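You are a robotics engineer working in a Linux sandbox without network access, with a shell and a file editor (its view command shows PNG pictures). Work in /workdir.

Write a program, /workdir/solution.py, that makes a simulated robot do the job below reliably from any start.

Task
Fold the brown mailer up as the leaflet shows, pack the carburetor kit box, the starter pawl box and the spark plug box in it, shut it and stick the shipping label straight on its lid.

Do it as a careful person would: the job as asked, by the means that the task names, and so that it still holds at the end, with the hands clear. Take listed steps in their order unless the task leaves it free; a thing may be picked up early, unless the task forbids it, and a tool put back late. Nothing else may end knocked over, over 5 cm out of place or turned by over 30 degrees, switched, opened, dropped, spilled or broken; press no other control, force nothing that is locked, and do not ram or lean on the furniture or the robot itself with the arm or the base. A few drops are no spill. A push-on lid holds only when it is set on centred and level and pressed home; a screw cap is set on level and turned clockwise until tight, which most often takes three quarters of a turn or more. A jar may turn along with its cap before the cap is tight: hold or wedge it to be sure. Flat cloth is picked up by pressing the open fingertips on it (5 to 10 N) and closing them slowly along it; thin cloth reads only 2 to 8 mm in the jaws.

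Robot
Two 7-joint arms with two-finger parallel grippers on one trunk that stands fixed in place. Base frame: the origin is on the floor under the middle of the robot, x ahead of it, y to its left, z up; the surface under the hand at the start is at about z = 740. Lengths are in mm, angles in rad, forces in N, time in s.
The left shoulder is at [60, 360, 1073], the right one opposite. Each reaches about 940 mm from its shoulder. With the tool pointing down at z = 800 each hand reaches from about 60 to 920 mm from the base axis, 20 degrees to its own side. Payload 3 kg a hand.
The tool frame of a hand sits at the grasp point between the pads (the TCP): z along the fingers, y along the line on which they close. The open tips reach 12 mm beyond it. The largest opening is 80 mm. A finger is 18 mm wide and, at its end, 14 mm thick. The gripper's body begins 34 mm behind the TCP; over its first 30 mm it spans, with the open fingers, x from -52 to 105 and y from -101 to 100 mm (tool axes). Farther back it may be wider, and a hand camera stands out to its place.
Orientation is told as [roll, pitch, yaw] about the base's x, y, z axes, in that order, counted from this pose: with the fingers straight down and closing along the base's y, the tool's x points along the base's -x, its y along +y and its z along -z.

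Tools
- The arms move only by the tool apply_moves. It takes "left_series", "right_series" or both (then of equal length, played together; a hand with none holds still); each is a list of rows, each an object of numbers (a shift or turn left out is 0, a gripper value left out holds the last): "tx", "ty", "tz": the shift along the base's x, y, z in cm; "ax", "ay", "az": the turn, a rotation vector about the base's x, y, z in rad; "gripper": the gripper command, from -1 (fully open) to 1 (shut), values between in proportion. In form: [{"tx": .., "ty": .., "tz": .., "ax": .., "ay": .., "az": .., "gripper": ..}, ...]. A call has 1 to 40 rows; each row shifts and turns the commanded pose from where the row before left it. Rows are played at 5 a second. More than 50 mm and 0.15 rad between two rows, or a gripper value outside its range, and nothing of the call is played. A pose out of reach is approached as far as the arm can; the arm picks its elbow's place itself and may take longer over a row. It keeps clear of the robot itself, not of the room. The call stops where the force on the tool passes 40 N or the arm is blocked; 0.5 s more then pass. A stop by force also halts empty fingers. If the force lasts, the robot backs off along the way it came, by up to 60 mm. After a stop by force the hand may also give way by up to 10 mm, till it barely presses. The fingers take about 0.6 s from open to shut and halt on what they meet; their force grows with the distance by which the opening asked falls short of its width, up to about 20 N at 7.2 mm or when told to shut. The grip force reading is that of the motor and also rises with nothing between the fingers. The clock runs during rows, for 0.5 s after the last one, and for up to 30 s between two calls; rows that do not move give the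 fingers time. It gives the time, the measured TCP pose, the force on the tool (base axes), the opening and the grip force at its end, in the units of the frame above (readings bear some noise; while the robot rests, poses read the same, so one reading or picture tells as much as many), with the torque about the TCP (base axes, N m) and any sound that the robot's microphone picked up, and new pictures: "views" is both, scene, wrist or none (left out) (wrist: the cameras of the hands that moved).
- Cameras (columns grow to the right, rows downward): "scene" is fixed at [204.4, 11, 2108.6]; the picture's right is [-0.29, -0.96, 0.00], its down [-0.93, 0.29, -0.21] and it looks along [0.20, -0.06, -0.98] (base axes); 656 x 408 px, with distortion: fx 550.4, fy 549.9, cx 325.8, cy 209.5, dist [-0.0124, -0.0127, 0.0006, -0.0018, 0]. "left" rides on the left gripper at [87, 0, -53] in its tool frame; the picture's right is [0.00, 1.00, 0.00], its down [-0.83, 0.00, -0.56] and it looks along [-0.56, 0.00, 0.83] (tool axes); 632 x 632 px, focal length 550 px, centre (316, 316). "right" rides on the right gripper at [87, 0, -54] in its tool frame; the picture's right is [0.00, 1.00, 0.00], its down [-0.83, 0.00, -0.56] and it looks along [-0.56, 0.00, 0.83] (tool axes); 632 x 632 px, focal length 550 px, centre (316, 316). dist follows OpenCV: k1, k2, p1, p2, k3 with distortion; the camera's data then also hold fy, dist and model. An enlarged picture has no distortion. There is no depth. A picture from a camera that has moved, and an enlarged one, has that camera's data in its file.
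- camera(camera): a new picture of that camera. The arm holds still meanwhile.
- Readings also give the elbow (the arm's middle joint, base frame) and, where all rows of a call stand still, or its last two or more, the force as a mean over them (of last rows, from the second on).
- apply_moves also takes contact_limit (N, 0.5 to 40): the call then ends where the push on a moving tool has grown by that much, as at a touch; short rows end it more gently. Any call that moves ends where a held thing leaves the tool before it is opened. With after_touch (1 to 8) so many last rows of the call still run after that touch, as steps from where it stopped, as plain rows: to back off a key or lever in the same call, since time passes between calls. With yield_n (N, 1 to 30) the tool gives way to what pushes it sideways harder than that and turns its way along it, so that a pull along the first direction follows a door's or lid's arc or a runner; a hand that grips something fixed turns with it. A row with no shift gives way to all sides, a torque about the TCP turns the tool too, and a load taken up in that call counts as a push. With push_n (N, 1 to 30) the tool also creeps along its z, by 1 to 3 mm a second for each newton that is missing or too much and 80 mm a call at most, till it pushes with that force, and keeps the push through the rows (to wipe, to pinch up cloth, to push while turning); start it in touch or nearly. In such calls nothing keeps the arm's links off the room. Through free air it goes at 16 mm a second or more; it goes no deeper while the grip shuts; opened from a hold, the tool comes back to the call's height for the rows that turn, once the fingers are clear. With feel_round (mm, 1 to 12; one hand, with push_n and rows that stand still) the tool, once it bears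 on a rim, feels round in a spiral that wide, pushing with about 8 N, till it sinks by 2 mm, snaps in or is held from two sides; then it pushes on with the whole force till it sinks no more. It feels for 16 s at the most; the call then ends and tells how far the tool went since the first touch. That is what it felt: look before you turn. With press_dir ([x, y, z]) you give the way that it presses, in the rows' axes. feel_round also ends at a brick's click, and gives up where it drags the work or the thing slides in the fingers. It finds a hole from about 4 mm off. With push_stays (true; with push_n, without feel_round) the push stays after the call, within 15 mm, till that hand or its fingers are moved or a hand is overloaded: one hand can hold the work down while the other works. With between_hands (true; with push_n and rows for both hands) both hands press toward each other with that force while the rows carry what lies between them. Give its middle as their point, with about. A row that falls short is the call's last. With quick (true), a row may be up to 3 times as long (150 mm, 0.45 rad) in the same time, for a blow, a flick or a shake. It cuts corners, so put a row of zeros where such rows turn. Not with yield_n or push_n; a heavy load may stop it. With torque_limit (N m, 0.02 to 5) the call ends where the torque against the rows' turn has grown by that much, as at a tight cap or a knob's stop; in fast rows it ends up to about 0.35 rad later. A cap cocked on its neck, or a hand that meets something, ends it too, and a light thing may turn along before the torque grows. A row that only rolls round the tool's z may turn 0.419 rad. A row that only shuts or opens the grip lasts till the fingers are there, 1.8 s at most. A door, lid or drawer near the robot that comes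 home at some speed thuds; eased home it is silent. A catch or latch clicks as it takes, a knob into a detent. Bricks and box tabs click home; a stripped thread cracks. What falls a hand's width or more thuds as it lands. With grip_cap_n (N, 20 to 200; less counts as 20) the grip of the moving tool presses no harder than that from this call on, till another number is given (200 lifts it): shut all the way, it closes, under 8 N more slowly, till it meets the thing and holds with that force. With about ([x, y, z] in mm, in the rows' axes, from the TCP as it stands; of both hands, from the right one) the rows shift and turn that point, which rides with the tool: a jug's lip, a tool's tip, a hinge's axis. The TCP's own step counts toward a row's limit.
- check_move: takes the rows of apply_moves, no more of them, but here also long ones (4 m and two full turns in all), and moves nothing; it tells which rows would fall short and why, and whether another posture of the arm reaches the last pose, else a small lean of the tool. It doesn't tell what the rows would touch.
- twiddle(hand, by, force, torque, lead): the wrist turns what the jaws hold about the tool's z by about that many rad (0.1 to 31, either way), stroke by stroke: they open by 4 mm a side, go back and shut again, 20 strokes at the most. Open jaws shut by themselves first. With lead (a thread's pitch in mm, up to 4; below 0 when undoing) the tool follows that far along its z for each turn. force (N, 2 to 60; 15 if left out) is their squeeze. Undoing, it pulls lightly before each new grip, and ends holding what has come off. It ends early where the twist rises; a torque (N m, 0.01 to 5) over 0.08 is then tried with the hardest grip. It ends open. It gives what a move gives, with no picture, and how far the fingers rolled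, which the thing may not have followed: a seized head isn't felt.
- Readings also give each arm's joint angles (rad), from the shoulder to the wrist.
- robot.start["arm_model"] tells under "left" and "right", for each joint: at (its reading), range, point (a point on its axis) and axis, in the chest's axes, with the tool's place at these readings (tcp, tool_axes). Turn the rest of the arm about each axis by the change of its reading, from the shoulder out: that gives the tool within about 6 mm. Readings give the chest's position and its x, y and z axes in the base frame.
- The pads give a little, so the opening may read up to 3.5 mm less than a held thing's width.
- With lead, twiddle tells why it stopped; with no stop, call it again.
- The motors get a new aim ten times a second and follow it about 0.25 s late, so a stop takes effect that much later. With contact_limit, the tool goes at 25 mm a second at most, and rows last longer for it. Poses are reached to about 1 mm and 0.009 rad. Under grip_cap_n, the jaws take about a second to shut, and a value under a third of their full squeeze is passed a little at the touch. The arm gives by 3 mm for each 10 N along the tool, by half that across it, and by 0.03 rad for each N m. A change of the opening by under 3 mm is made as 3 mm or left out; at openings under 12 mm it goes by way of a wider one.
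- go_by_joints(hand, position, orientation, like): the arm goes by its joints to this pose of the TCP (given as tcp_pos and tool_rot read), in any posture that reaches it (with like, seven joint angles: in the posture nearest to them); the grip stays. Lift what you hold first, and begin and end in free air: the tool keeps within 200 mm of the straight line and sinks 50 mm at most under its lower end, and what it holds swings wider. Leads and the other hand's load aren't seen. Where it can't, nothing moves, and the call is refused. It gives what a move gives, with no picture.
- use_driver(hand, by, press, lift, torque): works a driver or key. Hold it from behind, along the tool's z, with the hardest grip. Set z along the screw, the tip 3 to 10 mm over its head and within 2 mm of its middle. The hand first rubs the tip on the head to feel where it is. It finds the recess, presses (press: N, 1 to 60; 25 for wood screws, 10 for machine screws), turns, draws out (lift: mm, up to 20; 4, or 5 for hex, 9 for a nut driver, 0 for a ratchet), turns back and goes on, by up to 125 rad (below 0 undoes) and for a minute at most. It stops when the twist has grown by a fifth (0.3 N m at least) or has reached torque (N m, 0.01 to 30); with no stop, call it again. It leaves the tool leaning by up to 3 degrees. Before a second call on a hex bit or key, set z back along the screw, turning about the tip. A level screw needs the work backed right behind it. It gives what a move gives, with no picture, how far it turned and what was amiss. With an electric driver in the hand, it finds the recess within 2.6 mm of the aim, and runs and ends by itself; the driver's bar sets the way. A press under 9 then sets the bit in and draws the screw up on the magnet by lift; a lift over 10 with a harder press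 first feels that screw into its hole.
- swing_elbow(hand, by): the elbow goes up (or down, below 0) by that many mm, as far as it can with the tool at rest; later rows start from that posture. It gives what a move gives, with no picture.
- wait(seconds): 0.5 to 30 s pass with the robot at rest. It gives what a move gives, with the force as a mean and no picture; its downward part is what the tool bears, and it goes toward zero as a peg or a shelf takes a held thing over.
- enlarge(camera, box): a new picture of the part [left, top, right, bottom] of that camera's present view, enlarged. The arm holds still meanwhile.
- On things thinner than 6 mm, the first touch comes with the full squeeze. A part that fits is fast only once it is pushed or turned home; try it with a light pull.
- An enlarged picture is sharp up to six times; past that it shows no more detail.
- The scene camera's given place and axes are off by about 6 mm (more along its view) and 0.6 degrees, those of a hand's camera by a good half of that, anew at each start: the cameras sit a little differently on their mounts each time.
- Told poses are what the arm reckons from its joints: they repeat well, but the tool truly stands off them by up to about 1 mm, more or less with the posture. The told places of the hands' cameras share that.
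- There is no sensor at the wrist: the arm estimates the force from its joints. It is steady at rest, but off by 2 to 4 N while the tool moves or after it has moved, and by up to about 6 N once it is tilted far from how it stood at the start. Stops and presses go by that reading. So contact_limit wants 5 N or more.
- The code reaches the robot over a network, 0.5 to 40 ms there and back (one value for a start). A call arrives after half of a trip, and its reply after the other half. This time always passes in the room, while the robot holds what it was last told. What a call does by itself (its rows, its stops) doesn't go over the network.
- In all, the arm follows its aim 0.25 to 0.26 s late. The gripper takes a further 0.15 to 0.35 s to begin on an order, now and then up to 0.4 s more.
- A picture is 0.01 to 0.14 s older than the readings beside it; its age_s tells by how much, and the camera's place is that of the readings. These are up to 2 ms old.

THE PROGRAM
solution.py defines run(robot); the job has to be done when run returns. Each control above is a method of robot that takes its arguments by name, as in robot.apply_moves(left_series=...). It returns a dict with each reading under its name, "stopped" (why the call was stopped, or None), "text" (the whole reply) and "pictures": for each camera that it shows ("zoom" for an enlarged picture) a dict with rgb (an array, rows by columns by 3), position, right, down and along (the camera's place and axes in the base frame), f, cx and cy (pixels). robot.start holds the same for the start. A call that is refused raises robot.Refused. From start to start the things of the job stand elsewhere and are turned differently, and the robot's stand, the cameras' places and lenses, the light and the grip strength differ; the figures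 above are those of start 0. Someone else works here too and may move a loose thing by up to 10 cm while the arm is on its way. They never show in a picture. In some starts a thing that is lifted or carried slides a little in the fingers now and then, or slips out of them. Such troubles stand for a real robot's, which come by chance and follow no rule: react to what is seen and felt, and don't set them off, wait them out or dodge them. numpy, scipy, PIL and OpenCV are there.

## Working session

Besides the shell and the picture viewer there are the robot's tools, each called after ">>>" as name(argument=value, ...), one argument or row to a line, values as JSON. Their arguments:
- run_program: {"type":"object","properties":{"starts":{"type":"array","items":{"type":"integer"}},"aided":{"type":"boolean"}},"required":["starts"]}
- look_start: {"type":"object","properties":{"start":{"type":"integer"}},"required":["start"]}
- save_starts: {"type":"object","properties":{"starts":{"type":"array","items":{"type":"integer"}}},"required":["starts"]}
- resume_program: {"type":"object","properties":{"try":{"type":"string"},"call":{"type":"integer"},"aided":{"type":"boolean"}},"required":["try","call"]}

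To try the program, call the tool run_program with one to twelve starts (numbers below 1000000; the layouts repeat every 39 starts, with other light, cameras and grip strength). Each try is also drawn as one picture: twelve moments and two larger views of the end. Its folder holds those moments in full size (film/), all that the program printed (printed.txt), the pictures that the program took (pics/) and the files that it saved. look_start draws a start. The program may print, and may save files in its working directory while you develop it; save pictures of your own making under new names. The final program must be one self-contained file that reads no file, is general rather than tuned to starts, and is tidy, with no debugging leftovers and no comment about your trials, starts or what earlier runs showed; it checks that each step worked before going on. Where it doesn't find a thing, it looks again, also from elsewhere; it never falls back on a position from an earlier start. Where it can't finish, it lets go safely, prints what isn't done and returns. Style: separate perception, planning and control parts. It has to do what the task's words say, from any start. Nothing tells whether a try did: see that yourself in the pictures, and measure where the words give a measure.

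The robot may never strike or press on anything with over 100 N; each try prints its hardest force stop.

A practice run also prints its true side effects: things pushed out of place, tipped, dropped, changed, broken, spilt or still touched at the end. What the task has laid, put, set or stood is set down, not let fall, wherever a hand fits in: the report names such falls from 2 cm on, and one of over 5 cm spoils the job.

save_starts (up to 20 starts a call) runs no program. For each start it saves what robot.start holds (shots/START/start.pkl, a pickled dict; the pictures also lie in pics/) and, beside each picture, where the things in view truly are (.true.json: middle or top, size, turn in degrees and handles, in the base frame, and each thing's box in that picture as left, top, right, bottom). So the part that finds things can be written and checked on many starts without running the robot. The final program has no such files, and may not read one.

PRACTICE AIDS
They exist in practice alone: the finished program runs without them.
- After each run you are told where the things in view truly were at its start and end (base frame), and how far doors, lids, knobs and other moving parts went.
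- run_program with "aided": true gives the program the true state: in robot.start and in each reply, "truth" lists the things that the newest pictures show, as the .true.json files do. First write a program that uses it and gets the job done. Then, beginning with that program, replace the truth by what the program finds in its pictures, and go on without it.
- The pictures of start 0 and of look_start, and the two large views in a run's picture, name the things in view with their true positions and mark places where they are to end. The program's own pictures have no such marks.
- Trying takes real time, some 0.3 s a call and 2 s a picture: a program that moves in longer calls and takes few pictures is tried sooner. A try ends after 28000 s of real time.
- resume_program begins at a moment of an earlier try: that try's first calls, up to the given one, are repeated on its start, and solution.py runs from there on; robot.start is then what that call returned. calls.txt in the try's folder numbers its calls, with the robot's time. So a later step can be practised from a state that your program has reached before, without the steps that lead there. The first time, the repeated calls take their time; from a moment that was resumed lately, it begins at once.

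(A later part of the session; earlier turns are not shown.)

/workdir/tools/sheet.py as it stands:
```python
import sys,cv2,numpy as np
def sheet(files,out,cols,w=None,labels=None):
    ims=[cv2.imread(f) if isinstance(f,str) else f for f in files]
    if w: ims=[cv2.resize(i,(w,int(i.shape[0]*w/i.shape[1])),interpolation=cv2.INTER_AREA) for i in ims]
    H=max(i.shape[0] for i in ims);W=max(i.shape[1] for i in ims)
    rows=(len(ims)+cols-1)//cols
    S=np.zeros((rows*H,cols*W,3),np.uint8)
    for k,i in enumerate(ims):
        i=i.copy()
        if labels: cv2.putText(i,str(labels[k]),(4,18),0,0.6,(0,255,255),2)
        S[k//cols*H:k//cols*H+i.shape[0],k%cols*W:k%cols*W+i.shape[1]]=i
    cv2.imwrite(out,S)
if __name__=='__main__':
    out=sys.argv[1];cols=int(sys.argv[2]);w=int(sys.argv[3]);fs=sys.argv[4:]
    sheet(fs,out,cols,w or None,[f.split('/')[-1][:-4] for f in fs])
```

```bash
cd /workdir && ls && cat mk.sh && cat dev/lib.py
```

```text
__pycache__
dev
mk.sh
pics
runs
shots
solution.py
start0
tools
v
#!/bin/bash
cd /workdir; cat dev/lib.py "$@" > solution.py; python3 -m py_compile solution.py && echo ok
import numpy as np, cv2
from collections import namedtuple
from scipy.spatial.transform import Rotation as Rot
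np.set_printoptions(precision=1,suppress=True,linewidth=200)
R0=np.diag([-1.,1.,-1.])
Z=np.array([0,0,1.]);X=np.array([1.,0,0]);Y=np.array([0,1.,0])
rad=np.radians;deg=np.degrees
TIP=12.2
def A(*v): return np.array(v,float)
def sin(a): return np.sin(rad(a))
def cos(a): return np.cos(rad(a))
def unit(v): v=np.asarray(v,float); return v/np.linalg.norm(v)
def rot(axis,d): return Rot.from_rotvec(unit(axis)*rad(d)).as_matrix()
def down(yaw=0): return rot(Z,yaw)@R0
SIDE={'right':1,'left':-1};OTHER={'left':'right','right':'left'}
class Pose(namedtuple('Pose','p yaw lean w')):
    @property
    def R(s): return Rot.from_rotvec(rad(A(-s.lean[1],s.lean[0],0))).as_matrix()@down(s.yaw)
    def __add__(s,d): return s._replace(p=s.p+d)
    def __sub__(s,d): return s._replace(p=s.p-d)
    def grip(s,w): return s._replace(w=w)
    def mix(s,o,f): return Pose(s.p+(o.p-s.p)*f,s.yaw+(o.yaw-s.yaw)*f,s.lean+(o.lean-s.lean)*f,o.w)
def to_pose(h,p,R,w):
    up=-R[:,2];n=np.hypot(*up[:2]);lean=up[:2]/max(n,1e-9)*deg(np.arctan2(n,up[2]))
    Q=Rot.from_rotvec(rad(A(-lean[1],lean[0],0))).as_matrix().T@R@R0;yaw=deg(np.arctan2(Q[1,0],Q[0,0]));c=70*SIDE[h]
    return Pose(np.array(p,float),(yaw-c+180)%360-180+c,lean,w)
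class Fr:
    """mailer frame; side=-1 mirrors u"""
    def __init__(s,o,yaw,side=1,z0=740): s.o=A(o[0],o[1],z0);s.yaw=yaw;s.side=side;s.R=rot(Z,yaw)@np.diag([side,1.,1.])
    def of(s,h): return Fr(s.o,s.yaw,SIDE[h],s.o[2])
    def p(s,*v): return s.o+s.R@(A(*v) if len(v)==3 else np.asarray(v[0],float))
    def d(s,*v): return s.R@A(*v)
    def inv(s,p): return s.R.T@(p-s.o)
    def __call__(s,u,v,z,t=0,lean=(0,0),w=0,at=(0,0,TIP)):
        P=Pose(s.p(u,v,z),s.yaw+90+s.side*t,s.d(*lean,0)[:2],w)
        return P+(-P.R@(A(*at)*A(1,s.side,1)))
class Bot:
    def __init__(s,robot):
        s.r=robot;s.last=robot.start;s.n=0;s.T={};s.dry=type(robot).__name__=='Fake';s.note(robot.start)
        s.cmd={h:s.pose(h)._replace(w=None) for h in SIDE}
    def note(s,r):
        s.last={**s.last,**r}
        for t in r.get('truth') or []: s.T[t['name'].replace('brown mailer ','')]=t
        return r
    def pose(s,h):
        return to_pose(h,s.last[h+'_tcp_pos'],Rot.from_euler('xyz',s.last[h+'_tool_rot']).as_matrix()@R0,s.last[h+'_grip_width'])
    def force(s,h): return np.array(s.last[h+'_wrist_force'])
    def move(s,left=None,right=None,step=40,turn=8,v=0,**kw):
        W={h:([w] if isinstance(w,Pose) else w) for h,w in(('left',left),('right',right)) if w is not None}
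        n=max(len(w) for w in W.values());tr={h:[s.cmd[h]] for h in W}
        for i in range(n):
            seg={h:(tr[h][-1],w[min(i,len(w)-1)]) for h,w in W.items()}
            k=max(max(1,np.ceil(np.linalg.norm(b.p-a.p)/step-1e-6),np.ceil((abs(b.yaw-a.yaw)**2+np.sum((b.lean-a.lean)**2))**.5/turn-1e-6)) for a,b in seg.values())
            for h,(a,b) in seg.items(): tr[h]+=[a.mix(b,(j+1)/k) for j in range(int(k))]
        def row(a,b):
            r=dict(zip(('tx','ty','tz','ax','ay','az'),map(float,np.r_[(b.p-a.p)/10,Rot.from_matrix(b.R@a.R.T).as_rotvec()])))
            if b.w is not None: r['gripper']=float(np.clip(1-b.w/40,-1,1))
            return r
        rows={h:[row(a,b) for a,b in zip(t,t[1:])] for h,t in tr.items()}
        N=len(next(iter(rows.values())));views=kw.pop('views',None)
        for a in range(0,N,40):
            k2=dict(kw)
            if views and a+40>=N:k2['views']=views
            r=s.note(s.r.apply_moves(**{h+'_series':rows[h][a:a+40] for h in rows},**k2));s.n+=1
            for h in rows: s.cmd[h]=tr[h][min(a+40,N)]
            bad=r['stopped'] or 'out of reach' in r['text']
            if v or (bad and 'contact_limit' not in kw):s.show(W)
            if bad or any(k in kw for k in('push_n','yield_n')):
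                for h in rows:s.cmd[h]=s.pose(h)._replace(w=s.cmd[h].w)
            if bad:
                if 'contact_limit' not in kw: raise Stop(str(r['stopped']))
                break
        return r
    def go(s,h,path,**kw): return s.move(**{h:path},**kw)
    def stay(s,h,n,**kw): return s.go(h,[s.cmd[h]]*n,**kw)
    def jump(s,h,P,out=.9):
        az=float(np.arctan2(360+P.p[1]*SIDE[h],P.p[0]-60))
        like=[az-1.2*out,.4+.4*out,out,2.4,-1.4*out,.2+.5*out,float(az+.9*out-rad(P.yaw*SIDE[h]))]
        r=s.note(s.r.go_by_joints(hand=h,position=P.p.tolist(),orientation=Rot.from_matrix(P.R@R0).as_euler('xyz').tolist(),like=like));s.n+=1
        s.cmd[h]=P._replace(w=s.cmd[h].w);s.show([h])
    def wait(s,t): s.n+=1;return s.note(s.r.wait(seconds=t))
    def show(s,hs=('left','right')):
        r=s.last
        ex=[l for l in r['text'].split('\n') if not l.startswith(('clock','left_','right_','chest','left joints','right joints','stopped','stops so far','hardest'))]
        print(f"#{s.n} t={r['clock']}",*[f"{h[0].upper()} p={s.pose(h).p} e={s.pose(h).p-s.cmd[h].p} F={s.force(h)} w={r[h+'_grip_width']} q={np.array(r[h+'_joint angles'])}" for h in hs],('STOP '+str(r['stopped'])[:140]) if r['stopped'] else '',*[e[:200] for e in ex])
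    def cam(s,c):
        s.n+=1;return s.note(s.r.camera(camera=c))['pictures'][c]
    def zoom(s,c,box):
        s.n+=1;return s.note(s.r.enlarge(camera=c,box=[int(b) for b in box]))['pictures']['zoom']
    def ang(s,*names):
        T={t['name'].replace('brown mailer ',''):t for t in s.last.get('truth') or []}
        return [T.get(n,{}).get('now') for n in names]
    def angles(s):
        T={t['name'].replace('brown mailer ',''):t for t in s.last.get('truth') or []}
        sh=lambda n:n.replace('left ','L').replace('right ','R').replace(' wall','').replace('wall ','').replace('front ear','fe').replace('back ear','be').replace('lid wing','wg').replace(' flap','')
        m=T.get('brown mailer',{})
        return ' '.join(f"{sh(n)}={T[n]['now']:.0f}" for n in sorted(T,key=sh) if abs(T[n].get('now',0))>=.5)+f" | {m.get('centre')} {m.get('yaw')} t{m.get('tilt')}"
class Stop(Exception): pass
def project(c,P):
    P=np.asarray(P,float)-c['position'];z=P@np.array(c['along']);x=P@np.array(c['right'])/z;y=P@np.array(c['down'])/z
    if 'dist' in c:
        k1,k2,p1,p2,k3=c['dist'];r2=x*x+y*y;q=1+r2*(k1+r2*(k2+r2*k3))
        x,y=x*q+2*p1*x*y+p2*(r2+2*x*x),y*q+p1*(r2+2*y*y)+2*p2*x*y
    return np.stack([c['cx']+c['f']*x,c['cy']+c.get('fy',c['f'])*y],-1)
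def run(robot):
    b=Bot(robot)
    def dump(n):
        if b.dry:return
        import pickle;d={k:v for k,v in b.last.items() if k not in('pictures','arm_model')};d['truth']=[{**t} for t in b.T.values()];pickle.dump(d,open(n,'wb'))
    dump('first.pkl')
    try: job(b)
    except Stop as e: print('ENDED',e)
    dump('last.pkl')
```

```bash
cd /workdir && for f in com.py front.py back.py ears.py side.py job.py; do echo "#### $f"; cat dev/$f; done
```

```text
#### com.py
def here(b):
    m=b.T['brown mailer'];return Fr(m['centre'],m['yaw'])
def rep(b,tag,h=None,cam=None):
    if cam: b.cam(cam)
    F=here(b)
    print(f'#{b.n} {tag}:',b.angles(),*[f"{k[0]}F={F.of(k).R.T@b.force(k)}" for k in([h] if h else [])])
def park(b,h):
    F=here(b).of(h);b.go(h,[b.cmd[h]+F.d(0,0,12),b.cmd[h]+F.d(110,0,80),F(260,-40,200,45)])
def hold(b,h,n,u,v,t,lean,w=0):
    F=here(b).of(h);b.go(h,[F(u,v,120,t,lean,w),F(u,v,40,t,lean,w)],step=30);b.go(h,F(u,v,22,t,lean,w),step=9)
    kw=dict(push_n=n,push_stays=True,press_dir=[0,0,-1])
    b.stay(h,14,**kw);f=b.force(h)
    c=b.cmd[h]+f*A(.35,.35,0);b.go(h,[c]*4,**kw);print('hold',f,b.force(h))

class Edge:
    """poses of a finger pair whose side faces look at a free edge"""
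    def __init__(s,F,pt,out,t,w=14):
        s.F,s.pt,s.out,s.t,s.w=F,A(*pt),A(*out),t,w;s.al=A(-out[1],out[0]);s.o3=F.d(*out,0);s.a3=F.d(*s.al,0);s.half=w/2+13.3;s.c=A(0,0,0)
    def corner(s,R,k,l=0): return R@A(-9*np.sign(R[:,0]@s.o3),k*s.half*np.sign(R[:,1]@s.a3),TIP-l)
    def __call__(s,d,z,lam=0,k=0,roll=0,sw=0,l=0):
        P=s.F(0,0,0,s.t+sw,s.out*lam+s.al*roll,s.w)
        return P._replace(p=s.F.p(*(s.pt+s.out*d+s.al*k*s.half),z)-s.corner(P.R,k,l)+s.c)
    def where(s,P,k=0,l=0):
        q=s.F.inv(P.p+s.corner(P.R,k,l)-s.c);return A((q[:2]-s.pt)@s.out,q[2])
def get_under(b,h,E,L,parts=(),N0=8,dbg=True):
    """ends with the edge 20 mm up, 15 mm above the fingertips; E.c is set so that E(0,0) is the resting edge"""
    def pr(tag):
        if dbg: print('  ',tag,E.where(b.pose(h),1),E.where(b.pose(h),-1),f'N {b.force(h)@E.o3:.1f} Fz {b.force(h)[2]:.1f}',b.ang(*parts),b.T['brown mailer']['centre'],b.force(OTHER[h]))
    sw=deg(1.25/E.half);m=lambda d,z:E(d,z,0,1,0,sw);ret=lambda H:L-np.sqrt(L*L-H*H)
    b.go(h,[E(14,70),E(14,30)],step=30);b.go(h,E(9,10),step=7)
    r=b.go(h,E(8,-8),step=2.5,contact_limit=5);z0=E.where(b.pose(h))[1]
    if not r['stopped'] and not b.dry:
        b.go(h,[E(3,0,12,l=9),E(0,0,20,l=14),E(-ret(10),10,22,l=15),E(-ret(20),20,24,l=15)],step=3,turn=3,views='wrist');pr('overhang');return
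    if not b.dry:E.c=z0*Z
    b.go(h,[m(8,2.5),m(4,1.5)],step=3);dz=1.5-E.where(b.pose(h),1)[1]
    f0=b.force(h)@E.o3;d=-2.
    for i in range(6):
        b.go(h,m(d,.4+dz),step=4);N=b.force(h)@E.o3-f0;dz+=np.clip(.4-E.where(b.pose(h),1)[1],-1,1)
        if N>N0-1.5 or b.dry and i:break
        d-=np.clip((N0-N)*.5,1,3)
    pr(f'caught {d:.1f} f0 {f0:.1f}');d0=E.where(b.pose(h),1)[0]+.7;d-=.3
    e=(d+d0)/2-ret(20)-.5
    b.go(h,[E(d-ret(8.5),8.5,0,1,-8.5,sw,1.5),E(d-ret(8.5),8.5,0,-1,-8.5,-sw,6.5),E(e,20,0,-1,-8.5,-sw,6),E(e,20,0,-1,11,-sw,5),E(e,20,0,1,11,sw,12),E(e,20,0,1,0,sw,11),E(e,20,0,0,0,0,11)],step=2.5,turn=2,views='both');pr(f'walked {tip(b)}')
    E.c=E.c+d0*E.o3
def swing(h,E,R,th,l,lam,pre=0):
    """the edge of a flap of length R at angle th lies l above the fingertips, or they bear on its face l from the edge"""
    def f(a):
        r=R-pre
        if th>=90-a: return E((r-l)*cos(th)-R,(r-l)*sin(th),a)
        return E(r*cos(th)-R,r*sin(th),a,l=l)
    return leanest(h,f,lam)
def on_wall(F,u,th,r,t,lam,sgn=-1,w=14):
    """leading corner on the outer face of the front (sgn -1) or back wall at angle th, radius r"""
    E=Edge(F,(u,sgn*61.7),(0,sgn),t,w);n=1.4+max(0,18*sin(lam+th-180));return E(r*cos(th)+n*sin(th),1.4+r*sin(th)-n*cos(th),lam)
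def drag(b,h,x,y,v=20):
    F=here(b).of(h);d=(A(x,y,740)-F.o)*1.03;b.go(h,[F(0,v,120,0,(10,0)),F(0,v,40,0,(10,0))],step=30);b.go(h,F(0,v,20,0,(10,0)),step=9)
    b.stay(h,10,push_n=8,press_dir=[0,0,-1])
    b.go(h,b.cmd[h]+d,step=12,push_n=8,press_dir=[0,0,-1]);b.go(h,b.cmd[h]+100*Z,step=25,views='wrist')
    if b.dry:
        for t in b.r.s['truth']:
            if t['name']=='brown mailer':t['centre']=[x,y,741]
        b.note(b.r.s)
def lift(b,h,dz=100): b.go(h,[b.cmd[h]+12*Z,b.cmd[h]+dz*Z],step=25)
def slack(h,P):
    z=P.R[:,2];d=P.p-207*z-A(60,-360*SIDE[h],1073);a=d@z
    return 719-np.hypot(a,np.linalg.norm(d-a*z)-88)
def leanest(h,f,lam,need=14):
    while lam>0 and slack(h,f(lam))<need: lam=max(0,lam-1)
    return f(lam)
def tip(b):
    a=np.cumsum([b.T.get(n,{}).get('now',0) for n in('back wall','lid','tuck flap')]);L=A(64.8,119,58.5)
    return A(L@cos(a)-242.3,L@sin(a)+1.4,np.hypot(L@cos(a),L@sin(a)))
#### front.py
def front(b):
    F=here(b);L=F.of('left')
    b.jump('left',L(100,-120,130,180));b.jump('right',F(120,30,140,180,(15,15)))
    hold(b,'right',18,-30,33,180,(14,24));h='left';F=here(b).of(h)
    E=Edge(F,(32,-126.3),(0,-1),180);get_under(b,h,E,64.6,['front wall'])
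    F=here(b).of(h);W=lambda th,r=56:on_wall(F,32,th,r,180,np.interp(th,(70,120),(30,44)))
    b.go(h,[W(th) for th in range(35,126,10)],step=6,views='wrist');rep(b,'125',h)
    for th in(135,140,145,150):
        b.go(h,W(th),step=3,views='wrist');rep(b,f'{th}',h)
    b.wait(12);rep(b,'held',h,'scene')
    b.go(h,[W(th,58) for th in(130,110,90,70)],step=10)
    b.go(h,[b.cmd[h]+F.d(0,-20,50),F(130,-110,150,180)],views='scene');lift(b,'right',150);rep(b,'free',None,'scene')
#### back.py
def back(b):
    F=here(b);L=F.of('left');P=['back wall','lid','tuck flap']
    b.go('left',[L(230,-80,170,180),L(260,100,170,180),L(130,290,120,180)]);b.go('right',[F(60,20,170,120,(5,10)),F(30,-10,170,0,(0,-5))])
    hold(b,'right',18,-20,-30,0,(0,-10));h='left';F=here(b).of(h)
    E=Edge(F,(30,304),(0,1),180);R=242.3;get_under(b,h,E,R,P)
    lam=lambda th:np.interp(th,(5,20,55),(0,22,35))
    for ths in((7,10,15),(20,25,30,35),(40,50,55,60,65,75),(85,95,105)):
        b.go(h,[swing(h,E,R,th,np.interp(th,(10,55,60,70),(11,6,7,30)),lam(th),np.interp(th,(7,20),(.5,-.5))) for th in ths],step=8,views='both');rep(b,f'{ths} {E.where(b.pose(h))} {tip(b)}',h)
    b.wait(5)
    b.go(h,[swing(h,E,R,th,28,lam(th),-3) for th in(90,75,65,55,45)],step=15,views='scene');rep(b,'free')
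    G=Edge(F,(30,61.7),(0,1),180);a,c=b.T['back wall']['now'],b.T['lid']['now']
    if b.dry:a,c=50,10
    k=64.8*A(cos(a),sin(a));e=A(cos(a+c),sin(a+c));n=A(e[1],-e[0]);top=k+177*e;p0=k+e*(30-k[1]+55*e[0])/e[1]+55*n
    b.go(h,[leanest(h,lambda l:G(*q,l),35) for q in(top-25*e+62*n,top-80*e+60*n,p0)],step=15,views='both');rep(b,f'behind {top} {p0} {b.cmd[h].lean}',h)
    W=lambda th,r=56:on_wall(F,30,th,r,180,np.interp(th,(125,145),(40,38)),1)
    for ths in((80,),(90,100,110),(120,130),(140,),(145,),(150,)):
        b.go(h,[W(th) for th in ths],step=5,views='both');rep(b,f'{ths} {b.force("right")}',h)
    b.wait(12);rep(b,'held',h,'scene')
    b.go(h,[W(th) for th in(130,110,90,70)]+[G(100,45,30),leanest(h,lambda l:G(160,160,l),20)],step=10);rep(b,'free',h,'scene')
    b.go('right',b.cmd['right']+F.d(0,0,100),step=20);rep(b,'free',h,'scene')
#### ears.py
def on_ear(F,sgn,wall,eps,gap=0):
    """a finger on the outside of the front (sgn -1) or back ear, folded by eps"""
    s,c=cos(wall),sin(wall);up=A(0,sgn*s,c);inw=A(0,-sgn*c,s);al=cos(eps)*X+sin(eps)*inw;n=sin(eps)*X-cos(eps)*inw
    p=A(95.3,sgn*61.7,1.4)+(34-38*s*sin(eps))*up+np.interp(eps,(90,130),(41,47))*al+(1.4+gap)*n;z=35
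    if sgn<0: return F(*(p+n*(13.3*abs(n[0])+9*abs(n[1])))[:2],z)
    lam=np.interp(eps,(0,30,60,100,150),(30,19,11,9,14));e=min(max(eps,0),90)
    return F(*(p-(p[2]-z)*lam/57*al)[:2],z,90-e,lam*A(cos(e),-sin(e)),80,(np.interp(eps,(85,100),(0,-9)),-40,TIP))
def fold_ear(b,h,sgn,top=150):
    F=here(b).of(h);w='back' if sgn>0 else 'front';wall=b.T[w+' wall']['now'];name=f'{h} {w} ear'
    P=lambda e,g=0:on_ear(F,sgn,wall,e,g);S=P(-8,7);ax=-S.R[:,2]
    b.go(h,[S+ax*130,S+ax*50],step=35);b.go(h,S,step=12)
    for es in((0,15,30,45),(60,75,90),(105,120,135,top)):
        b.go(h,[P(e) for e in es],step=8,views='both');rep(b,f'{name} {es}',h)
    b.wait(12)
    b.go(h,[P(e) for e in(130,110,90,70)]+[P(70,6)],step=12);b.go(h,b.cmd[h]-b.cmd[h].R[:,2]*110,step=30,views='both');rep(b,'free',h)
def ears(b,h):
    o=OTHER[h];G=here(b).of(o);F=here(b).of(h)
    b.move(**{o:[G(200,-40,170,45,(10,0),80),G(200,-10,150,90,(18,0),80)],h:[F(230,-20,170,70,(15,0),80),F(230,20,170,90,(20,0),80)]})
    hold(b,o,12,185,0,90,(18,0),80)
    fold_ear(b,h,1);b.go(h,F(150,-60,150,0));fold_ear(b,h,-1);lift(b,o,130)
#### side.py
def via(b,h,P,z=275,step=45):
    up=lambda Q:Q+Z*max(0,740+z+TIP-Q.p[2])
    b.go(h,[up(b.cmd[h]),up(P),P],step=step)
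def on_side(F,phi,beta,l,lam,w):
    """the inner finger at the side strip whose outer wall stands at phi and whose inner wall is bent by beta"""
    e=lambda a:A(cos(a),sin(a));psi=phi+beta;edge=A(99,1.4)+65*e(phi)+6.5*e(phi+beta/2)+61.8*e(psi)
    if psi<90-lam: q,at=edge,(0,w/2+13.3,TIP-l)
    else: q,at=edge-l*e(psi)+1.4*e(psi-90),(0,w/2+13.3*(psi<180-lam),TIP)
    return F(q[0],0,q[1],0,(lam,0),w,at)
def side(b,h):
    o=OTHER[h];G=here(b).of(o);F=here(b).of(h)
    pin=lambda r,w,z=36:G(99-39*cos(r)+z*sin(r),-61.7,39*sin(r)+z*cos(r),90,(10+r,0),w)
    b.move(**{o:pin(0,40,130),h:F(260,0,150,0,(20,0),36)})
    b.go(o,[pin(0,40,70),pin(0,36)],step=15);b.go(o,[pin(0,18)]*2+[pin(0,8)]*3+[pin(0,0)]*4,views='both');rep(b,f'pinched {b.last[o+"_grip_width"]}',o)
    b.go(o,[pin(r,0) for r in(4,8,12)],turn=2,views='both');rep(b,f'rolled {b.T.get(h+" inner wall",{}).get("handles")}',o)
    E=lambda u,z:F(u,0,z,0,(20,0),36,(0,18+13.3,TIP-16))
    b.go(h,[E(250,90),E(242,65)],step=15);b.go(h,E(224,65),step=5,views='both');rep(b,'touch',h)
    b.move(**{o:[pin(r,0) for r in(8,4,0)],h:[E(u,65) for u in(223,220,216)]},turn=2,views='both');rep(b,'lowered',h)
    for ks in([(35,15,16,20,36),(45,25,16,20,36)],[(60,35,18,15,36),(75,45,20,10,36),(90,55,22,5,36)],[(91,70,22,0,46),(91,88,22,0,58)],[(91,100,22,0,58),(91,115,22,0,52),(91,135,22,0,42)],[(91,150,22,0,32),(90,162,22,0,22)]):
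        b.go(h,[on_side(F,*k) for k in ks],step=6,views='both');rep(b,f'{ks[-1]}',h)
    for w in(14,0):
        b.go(h,[F(95.8,0,26,0,w=w)]*5,views='both');rep(b,f'w {b.last[h+"_grip_width"]}',h);b.show([h])
    b.go(h,[F(95.8,0,26,0,w=30)]*4,views='both');rep(b,'open',h);b.go(h,F(95.8,0,140,0,w=30),step=20)
    b.go(o,[pin(0,30)]*4+[pin(0,30,130)],step=20,views='both');rep(b,'free',h,'scene')
#### job.py
def job(b):
    F=here(b);via(b,'left',F.of('left')(230,20,170,90,(20,0),80))
    ears(b,'left');ears(b,'right')
```

```bash
cd /workdir && cat dev/geo.py dev/dry.py; ls runs | tail -8; ls runs/004_start4/pics
```

```text
"""offline geometry: hands, blank, clearance, drawing"""
import numpy as np,cv2,itertools
from scipy.spatial import ConvexHull
from lib import *
def box(x,y,z): return np.array(list(itertools.product(x,y,z)),float)
def cyl(r,z,c=(0,0)): a=np.linspace(0,2*np.pi,12,endpoint=False);return np.array([[c[0]+r*np.cos(t),c[1]+r*np.sin(t),q] for t in a for q in z])
def hand(w):
    H={}
    for s,n in((1,'f+'),(-1,'f-')):
        H[n]=box((-9,9),(s*w/2,s*(w/2+13.3)),(-5,12.2))
        H[n+'u']=np.r_[box((-9,9),(s*(w/2+2),s*(w/2+14)),(-5,)),box((-10.5,10.5),(s*(w/2+2),s*(w/2+26)),(-22,-34))]
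    H['body']=box((-20,20),(-102,102),(-108,-34))
    H['cam']=box((72,108),(-20,20),(-83,-50))
    H['stalk']=np.r_[box((20,30),(-10,10),(-100,-84)),box((72,),(-10,10),(-83,-62))]
    H['blk']=box((-52,-20),(-17,17),(-84,-46))
    H['l7']=cyl(46,(-108,-260))
    return H
def place(H,p,R): return {k:v@R.T+p for k,v in H.items()}
T=1.4
def mirror(P,s): return [(s*u,v) for u,v in P]
def panels():
    """name: (parent, hinge point (u,v), axis (u,v), outline)"""
    P={'base':(None,(0,0),(1,0),[(-98,-61.5),(98,-61.5),(98,61.5),(-98,61.5)]),
       'front':('base',(0,-61.7),(-1,0),[(-95.3,-126.3),(95.3,-126.3),(95.3,-62),(-95.3,-62)]),
       'back':('base',(0,61.7),(1,0),[(-95.3,62),(95.3,62),(95.3,126.5),(-95.3,126.5)]),
       'lid':('back',(0,126.5),(1,0),[(-87.5,126.5),(87.5,126.5),(87.5,245.5),(-87.5,245.5)]),
       'tuck':('lid',(0,245.5),(1,0),[(-82.3,245.5),(82.3,245.5),(82.3,284),(76.4,298),(62.3,304),(-62.3,304),(-76.4,298),(-82.3,284)])}
    for s,n in((1,'R'),(-1,'L')):
        ax=(0,-s)
        ear=[(95.3,64.5),(152,64.5),(152,108),(128,122),(95.3,124)]
        P['fear'+n]=('front',(s*95.3,0),ax,[(s*u,-v) for u,v in ear])
        P['bear'+n]=('back',(s*95.3,0),ax,mirror(ear,s))
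        P['outer'+n]=('base',(s*99,0),ax,mirror([(99,-62.8),(164,-62.8),(164,62.8),(99,62.8)],s))
        P['top'+n]=('outer'+n,(s*164,0),ax,mirror([(164,-60),(170.5,-60),(170.5,60),(164,60)],s))
        P['inner'+n]=('top'+n,(s*170.5,0),ax,mirror([(170.5,-58.5),(232.3,-55.7),(235,-44),(235,44),(232.3,55.7),(170.5,58.5)],s))
        P['wing'+n]=('lid',(s*87.5,0),ax,mirror([(87.5,129.5),(101,133),(115,142),(127,155),(142.3,180),(142.3,219),(87.5,239)],s))
    return P
PAN=panels()
def frames(ang):
    Fm={}
    for n,(par,h,ax,_) in PAN.items():
        if par is None: Fm[n]=(np.eye(3),np.zeros(3));continue
        a=ang.get(n,ang.get(n[:-1],0));Rp,tp=Fm[par];R=rot((*ax,0),a);h=A(*h,T)
        Fm[n]=(Rp@R,Rp@(h-R@h)+tp)
    return Fm
def blank(ang):
    Fm=frames(ang)
    return {n:np.array([(u,v,z) for u,v in PAN[n][3] for z in(0,2*T)])@Fm[n][0].T+Fm[n][1] for n in PAN}
_c={}
def edges(V):
    h=ConvexHull(V);E=set()
    for i,s in enumerate(h.simplices):
        for j,nb in enumerate(h.neighbors[i]):
            if abs(h.equations[i,:3]@h.equations[nb,:3])<.9999: E.add(tuple(sorted(np.delete(s,j))))
    return h.equations,list(E)
def dist(Va,Vb):
    """separating-axis lower bound of the distance (negative: depth)"""
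    (qa,ea),(qb,eb)=edges(Va),edges(Vb)
    da=np.array([Va[i]-Va[j] for i,j in ea]);db=np.array([Vb[i]-Vb[j] for i,j in eb])
    C=np.cross(da[:,None],db[None]).reshape(-1,3);n=np.linalg.norm(C,axis=1);C=C[n>1e-6]/n[n>1e-6,None]
    N=np.r_[qa[:,:3],qb[:,:3],C];a=Va@N.T;b=Vb@N.T
    return np.maximum(a.min(0)-b.max(0),b.min(0)-a.max(0)).max()
def near(Sa,Sb,lim=10):
    out=[]
    for a,Va in Sa.items():
        for b,Vb in Sb.items():
            if np.maximum(Va.min(0)-Vb.max(0),Vb.min(0)-Va.max(0)).max()>lim: continue
            d=dist(Va,Vb)
            if d<lim: out.append((round(float(d),1),a,b))
    return sorted(out)
def low(S): k=min(S,key=lambda k:S[k][:,2].min());return round(float(S[k][:,2].min()),1),k
def draw(sets,az=30,el=30,s=1.1,size=(520,440),c=(0,40,60)):
    """sets: [(dict of hulls, bgr)], view from azimuth az (0: from -v), elevation el"""
    e=A(np.sin(rad(az))*np.cos(rad(el)),-np.cos(rad(az))*np.cos(rad(el)),np.sin(rad(el)));r=A(np.cos(rad(az)),np.sin(rad(az)),0);u=np.cross(e,r)
    W,Hh=size;img=np.full((Hh,W,3),255,np.uint8);zb=np.full((Hh,W),-1e9);gx,gy=np.meshgrid(np.arange(W),np.arange(Hh))
    for S,col in sets:
        for V in S.values():
            h=ConvexHull(V);Q=np.c_[W/2+s*(V-c)@r,Hh/2-s*(V-c)@u,(V-c)@e]
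            for t,q in zip(h.simplices,h.equations):
                if q[:3]@e<=1e-3: continue
                m=np.zeros((Hh,W),np.uint8);cv2.fillConvexPoly(m,np.round(Q[t,:2]*16).astype(np.int32),1,8,4)
                k=np.linalg.lstsq(np.c_[Q[t,:2],np.ones(3)],Q[t,2],rcond=None)[0];z=np.clip(k[0]*gx+k[1]*gy+k[2],Q[t,2].min(),Q[t,2].max());m=(m>0)&(z>zb)
                zb[m]=z[m];img[m]=np.array(col)*(.6+.4*q[:3]@unit(A(.3,-.5,.8)))
    g=np.maximum(abs(cv2.Sobel(zb.clip(-500),-1,1,0)),abs(cv2.Sobel(zb.clip(-500),-1,0,1)));img[g>40]//=2
    return img
CARD=(110,170,220);LC=(240,180,160);RC=(170,240,170)
G=Fr((0,0),0,z0=0);GL=G.of('left')
def at(P): return place(hand(P.w or 0),P.p,P.R)
"""kinematic dry run of solution-style code: python3 dev/dry.py start [state.pkl]"""
import sys,pickle,json,copy
sys.path.insert(0,'/workdir/dev')
from geo import *
CH=A(0,0,1073)
class Arm:
    def __init__(s,m,q):
        s.at=np.array(m['at']);s.rg=np.array(m['range']);s.pt=np.array(m['point'])+CH;s.ax=np.array(m['axis']);s.ax/=np.linalg.norm(s.ax,axis=1)[:,None]
        s.tcp=np.array(m['tcp'])+CH;s.R=Rot.from_matrix(np.array(m['tool_axes']).T).as_matrix();s.q=np.array(q,float)
    def fk(s,q):
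        R=np.eye(3);t=np.zeros(3);P=[];Ax=[]
        for i in range(7):
            P.append(R@s.pt[i]+t);Ax.append(R@s.ax[i]);Q=Rot.from_rotvec(s.ax[i]*(q[i]-s.at[i])).as_matrix()
            t=t+R@(s.pt[i]-Q@s.pt[i]);R=R@Q
        return R@s.tcp+t,R@s.R,np.array(P),np.array(Ax)
    def ik(s,p,R):
        for it in range(30):
            c,C,P,Ax=s.fk(s.q);e=np.r_[(p-c)/300,Rot.from_matrix(R@C.T).as_rotvec()]
            if np.linalg.norm(e)<1e-3:break
            J=np.r_[np.cross(Ax,c-P).T/300,Ax.T];dq=J.T@np.linalg.solve(J@J.T+1e-4*np.eye(6),e)
            s.q=np.clip(s.q+dq/max(1,abs(dq).max()/.2),s.rg[:,0],s.rg[:,1])
        return np.linalg.norm(e)
    def links(s,side):
        c,C,P,Ax=s.fk(s.q);a=Ax[5]*side
        return [(P[3],P[3]*.45+P[4]*.55,62),(P[3]*.45+P[4]*.55+a*45,P[4]+a*70,45),(P[4],P[4]+a*60,52),(P[4],c-C[:,2]*215,50),(c-C[:,2]*155,c-C[:,2]*245,48)]
def seg(a,b,c,d):
    t=np.linspace(0,1,12)[:,None];return np.linalg.norm((a+(b-a)*t)[:,None]-(c+(d-c)*t)[None],axis=2).min()
class Fake:
    class Refused(Exception):pass
    def __init__(s,n,state=None):
        st=pickle.load(open(f'/workdir/shots/{n}/start.pkl','rb'));s.model=st['arm_model']
        st['truth']=json.load(open(f'/workdir/shots/{n}/pics/000_scene.true.json'))
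        if isinstance(st['truth'],dict):st['truth']=st['truth']['things']
        if state: st.update(state)
        s.start=st;s.s=dict(st);s.n=0
        s.arm={h:Arm(s.model[h],st[h+'_joint angles']) for h in SIDE}
        s.P={h:(np.array(st[h+'_tcp_pos']),Rot.from_euler('xyz',st[h+'_tool_rot']).as_matrix()@R0) for h in SIDE};s.obst={};s.log=[]
    def apply_moves(s,left_series=None,right_series=None,**kw):
        s.n+=1;S={h:r for h,r in(('left',left_series),('right',right_series)) if r};worst={}
        def note(k,v,i,lim):
            if v<lim and (k not in worst or v<worst[k][0]):worst[k]=(round(float(v),2),i)
        for i in range(len(next(iter(S.values())))):
            for h,rows in S.items():
                r=rows[i];d=A(*[r.get(k,0) for k in('tx','ty','tz')])*10;a=A(*[r.get(k,0) for k in('ax','ay','az')])
                assert np.linalg.norm(d)<=50 and np.linalg.norm(a)<=.15,(d,a)
                s.P[h]=(s.P[h][0]+d,Rot.from_rotvec(a).as_matrix()@s.P[h][1])
                if 'gripper' in r:s.s[h+'_grip_width']=round(40*(1-r['gripper']),1)
                note(h+' reach',-s.arm[h].ik(*s.P[h]),i,-.004)
                m=np.minimum(s.arm[h].q-s.arm[h].rg[:,0],s.arm[h].rg[:,1]-s.arm[h].q);note(f'{h} j{m.argmin()+1}',m.min(),i,.15)
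            H={h:place(hand(s.s[h+'_grip_width']),*s.P[h]) for h in SIDE};K={h:s.arm[h].links(SIDE[h]) for h in SIDE}
            for d,a,b in near(H['left'],H['right'],28)[:1]:note('hands '+a+'/'+b,d,i,28)
            d_,i_,j_=min((seg(a,b,c,d)-r-q,i_,j_) for i_,(a,b,r) in enumerate(K['left']) for j_,(c,d,q) in enumerate(K['right']));note(f'arms{i_}{j_}',d_,i,25)
            for h in S:
                z,k=low({k:v for k,v in H[h].items() if k[0]!='f'});note(f'{h} {k} table',z-740,i,8)
                note(h+' arm table',min(min(a[2],b[2])-r for a,b,r in K[h])-740,i,25)
                for d,a,b in near(H[h],s.obst,8)[:1]:note(f'{h} {a}/{b}',d,i,8)
        if worst:print(f'   DRY call {s.n}:',worst,*([s.arm[h].q for h in SIDE] if '-q' in sys.argv else []))
        for h in SIDE:
            s.s[h+'_tcp_pos']=s.P[h][0].tolist();s.s[h+'_tool_rot']=Rot.from_matrix(s.P[h][1]@R0).as_euler('xyz').tolist();s.s[h+'_joint angles']=s.arm[h].q.tolist()
        return dict(s.s)
    def go_by_joints(s,hand,position,orientation,like):
        from scipy.optimize import least_squares
        a=s.arm[hand];p=np.array(position);R=Rot.from_euler('xyz',orientation).as_matrix()@R0
        def f(q):
            c,C,_,_=a.fk(q);return np.r_[(c-p)/100,Rot.from_matrix(R@C.T).as_rotvec(),(q-like)*.01]
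        a.q=least_squares(f,like).x;s.P[hand]=(p,R);return s.apply_moves(**{hand+'_series':[{}]})
    def enlarge(s,camera,box): s.n+=1;return dict(s.s)
    def camera(s,camera): s.n+=1;return dict(s.s)
    def wait(s,seconds): s.n+=1;return dict(s.s)
if __name__=='__main__':
    import builtins,io
    g={'__name__':'sol'};exec(open('/workdir/solution.py').read(),g)
    quiet='-v' not in sys.argv
    if quiet:g['print']=lambda *a,**k:None
    st=pickle.load(open(sys.argv[2],'rb')) if len(sys.argv)>2 and sys.argv[2][0]!='-' else None
    f=Fake(int(sys.argv[1]),st);g['run'](f);print('dry done',f.n,'calls',{h:f.arm[h].q.round(2).tolist() for h in SIDE})
041_start24
042_start24
043_start24
044_start24
045_start24
046_start24
047_start24
048_start24
000_left.json
000_left.png
000_right.json
000_right.png
000_scene.json
000_scene.png
001_scene.json
001_scene.png
002_zoom.json
002_zoom.png
003_zoom.json
003_zoom.png
004_zoom.json
004_zoom.png
005_zoom.json
005_zoom.png
006_zoom.json
006_zoom.png
007_zoom.json
007_zoom.png
008_zoom.json
008_zoom.png
```

```bash
cd /workdir && cat runs/048_start24/printed.txt | cut -c1-260; ls runs/048_start24 runs/048_start24/pics; cat runs/048_start24/calls.txt | tail -50 | cut -c1-120
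```

```text
hold [-0.5 -1.  12.9] [-0.4  1.3 12.6]
#9 left back ear (0, 15, 30, 45): Lbe=42 Lfe=-6 Rbe=-1 Rfe=-6 | [438.0, 29.0, 742.0] -91.0 t0 lF=[1.2 1.7 1.6]
#10 left back ear (60, 75, 90): Lbe=90 Lfe=-6 Rbe=-1 Rfe=-6 back=83 front=85 | [438.0, 29.0, 742.0] -91.0 t0 lF=[1.3 1.2 0.3]
#11 left back ear (105, 120, 135, 150): Lbe=147 Rbe=-1 Rfe=-6 back=71 front=85 lid=-22 | [438.0, 29.0, 742.0] -91.0 t0 lF=[0.  0.8 2. ]
#14 free: Lbe=88 Lfe=-6 Rbe=-1 Rfe=-6 lid=-22 | [438.0, 29.0, 742.0] -91.0 t0 lF=[-0.8  0.9  1.4]
#18 left front ear (0, 15, 30, 45): Lbe=88 Lfe=18 Linner=0 Louter=-2 Ltop=1 Rbe=-1 Rfe=-6 | [443.0, 28.0, 742.0] -92.0 t0 lF=[ 2.7 -1.7 -0.4]
#19 left front ear (60, 75, 90): Lbe=88 Lfe=6 Louter=-2 Ltop=2 Rbe=-1 Rfe=-6 Router=1 front=120 | [457.0, 23.0, 743.0] -97.0 t1 lF=[ 1.7 -2.1  2. ]
#20 left front ear (105, 120, 135, 150): Lbe=88 Lfe=2 Ltop=1 Rbe=-1 Rfe=-6 front=115 | [460.0, 22.0, 742.0] -98.0 t0 lF=[0.7 0.7 1.3]
#23 free: Lbe=88 Lfe=4 Rbe=-1 Rfe=-6 front=85 | [464.0, 22.0, 742.0] -99.0 t0 lF=[-0.3  1.2  0.6]
hold [-3.1  0.4 11.9] [-1.   0.2 13.7]
#32 right back ear (0, 15, 30, 45): Lbe=88 Lfe=4 Rbe=39 Rfe=-6 back=84 | [464.0, 22.0, 742.0] -99.0 t0 rF=[ 0.6  1.3 -1.2]
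#33 right back ear (60, 75, 90): Lbe=88 Lfe=4 Rbe=90 back=82 front=85 lid=-22 | [464.0, 22.0, 742.0] -99.0 t0 rF=[-0.4 -0.3  0.3]
#34 right back ear (105, 120, 135, 150): Lbe=88 Lfe=4 Rbe=152 back=68 front=86 lid=-22 | [464.0, 22.0, 742.0] -99.0 t0 rF=[-0.6 -1.8  0.6]
#37 free: Lbe=88 Lfe=4 Rbe=91 Rfe=-6 front=85 lid=-22 | [464.0, 22.0, 742.0] -99.0 t0 rF=[-0.7  0.5 -0.7]
#41 right front ear (0, 15, 30, 45): Lbe=88 Lfe=4 Rbe=90 Rfe=15 Router=-1 Rtop=1 front=100 | [471.0, 23.0, 742.0] -97.0 t0 rF=[ 1.4 -2.7  0.3]
#42 right front ear (60, 75, 90): Lbe=88 Lfe=4 Rbe=90 Rfe=5 Rtop=1 front=106 | [491.0, 26.0, 742.0] -91.0 t0 rF=[ 2.8 -2.6 -0.9]
#43 right front ear (105, 120, 135, 150): Lbe=88 Lfe=4 Rbe=90 Rfe=3 Rtop=1 back=68 front=98 | [497.0, 28.0, 742.0] -90.0 t0 rF=[-0.1 -0.2  0.7]
#46 free: Lbe=88 Lfe=4 Rbe=90 Rfe=3 Rtop=1 front=85 | [501.0, 27.0, 742.0] -89.0 t0 rF=[-1.   0.8 -0.9]
runs/048_start24:
calls.txt
film
film.png
first.pkl
last.pkl
pics
printed.txt
solution.py

runs/048_start24/pics:
084_scene.json
084_scene.png
095_left.json
095_left.png
095_scene.json
095_scene.png
096_left.json
096_left.png
096_scene.json
096_scene.png
097_left.json
097_left.png
097_scene.json
097_scene.png
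101_left.json
101_left.png
101_scene.json
101_scene.png
105_left.json
105_left.png
105_scene.json
105_scene.png
106_left.json
106_left.png
106_scene.json
106_scene.png
107_left.json
107_left.png
107_scene.json
107_scene.png
111_left.json
111_left.png
111_scene.json
111_scene.png
121_right.json
121_right.png
121_scene.json
121_scene.png
122_right.json
122_right.png
122_scene.json
122_scene.png
123_right.json
123_right.png
123_scene.json
123_scene.png
127_right.json
127_right.png
127_scene.json
127_scene.png
131_right.json
131_right.png
131_scene.json
131_scene.png
132_right.json
132_right.png
132_scene.json
132_scene.png
133_right.json
133_right.png
133_scene.json
133_scene.png
137_right.json
137_right.png
137_scene.json
137_scene.png
58 154.3 s camera
59 155.9 s apply_moves
60 155.9 s camera
61 160.1 s apply_moves
62 163.3 s apply_moves
63 164.8 s apply_moves
64 165.7 s apply_moves
65 169.1 s apply_moves
66 170.4 s apply_moves
67 172.0 s apply_moves
68 173.5 s apply_moves
69 176.4 s apply_moves
70 178.2 s apply_moves
71 180.3 s apply_moves
72 192.9 s wait
73 195.4 s apply_moves
74 196.8 s apply_moves
75 198.4 s apply_moves
76 200.0 s apply_moves
77 201.5 s apply_moves
78 203.6 s apply_moves
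79 205.4 s apply_moves
80 207.6 s apply_moves
81 220.1 s wait
82 222.4 s apply_moves
83 223.8 s apply_moves
84 225.5 s apply_moves
85 228.7 s apply_moves
86 230.2 s apply_moves
87 231.1 s apply_moves
88 234.5 s apply_moves
89 235.8 s apply_moves
90 237.3 s apply_moves
91 238.9 s apply_moves
92 241.6 s apply_moves
93 243.5 s apply_moves
94 245.7 s apply_moves
95 258.2 s wait
96 260.8 s apply_moves
97 262.1 s apply_moves
98 263.8 s apply_moves
99 265.4 s apply_moves
100 266.9 s apply_moves
101 269.0 s apply_moves
102 270.8 s apply_moves
103 272.9 s apply_moves
104 285.5 s wait
105 287.8 s apply_moves
106 289.2 s apply_moves
107 290.9 s apply_moves
```

```bash
cd /workdir && python3 tools/sheet.py v/leaf.png 3 520 runs/004_start4/pics/00[2-7]_zoom.png
```

```text
(no output)
```

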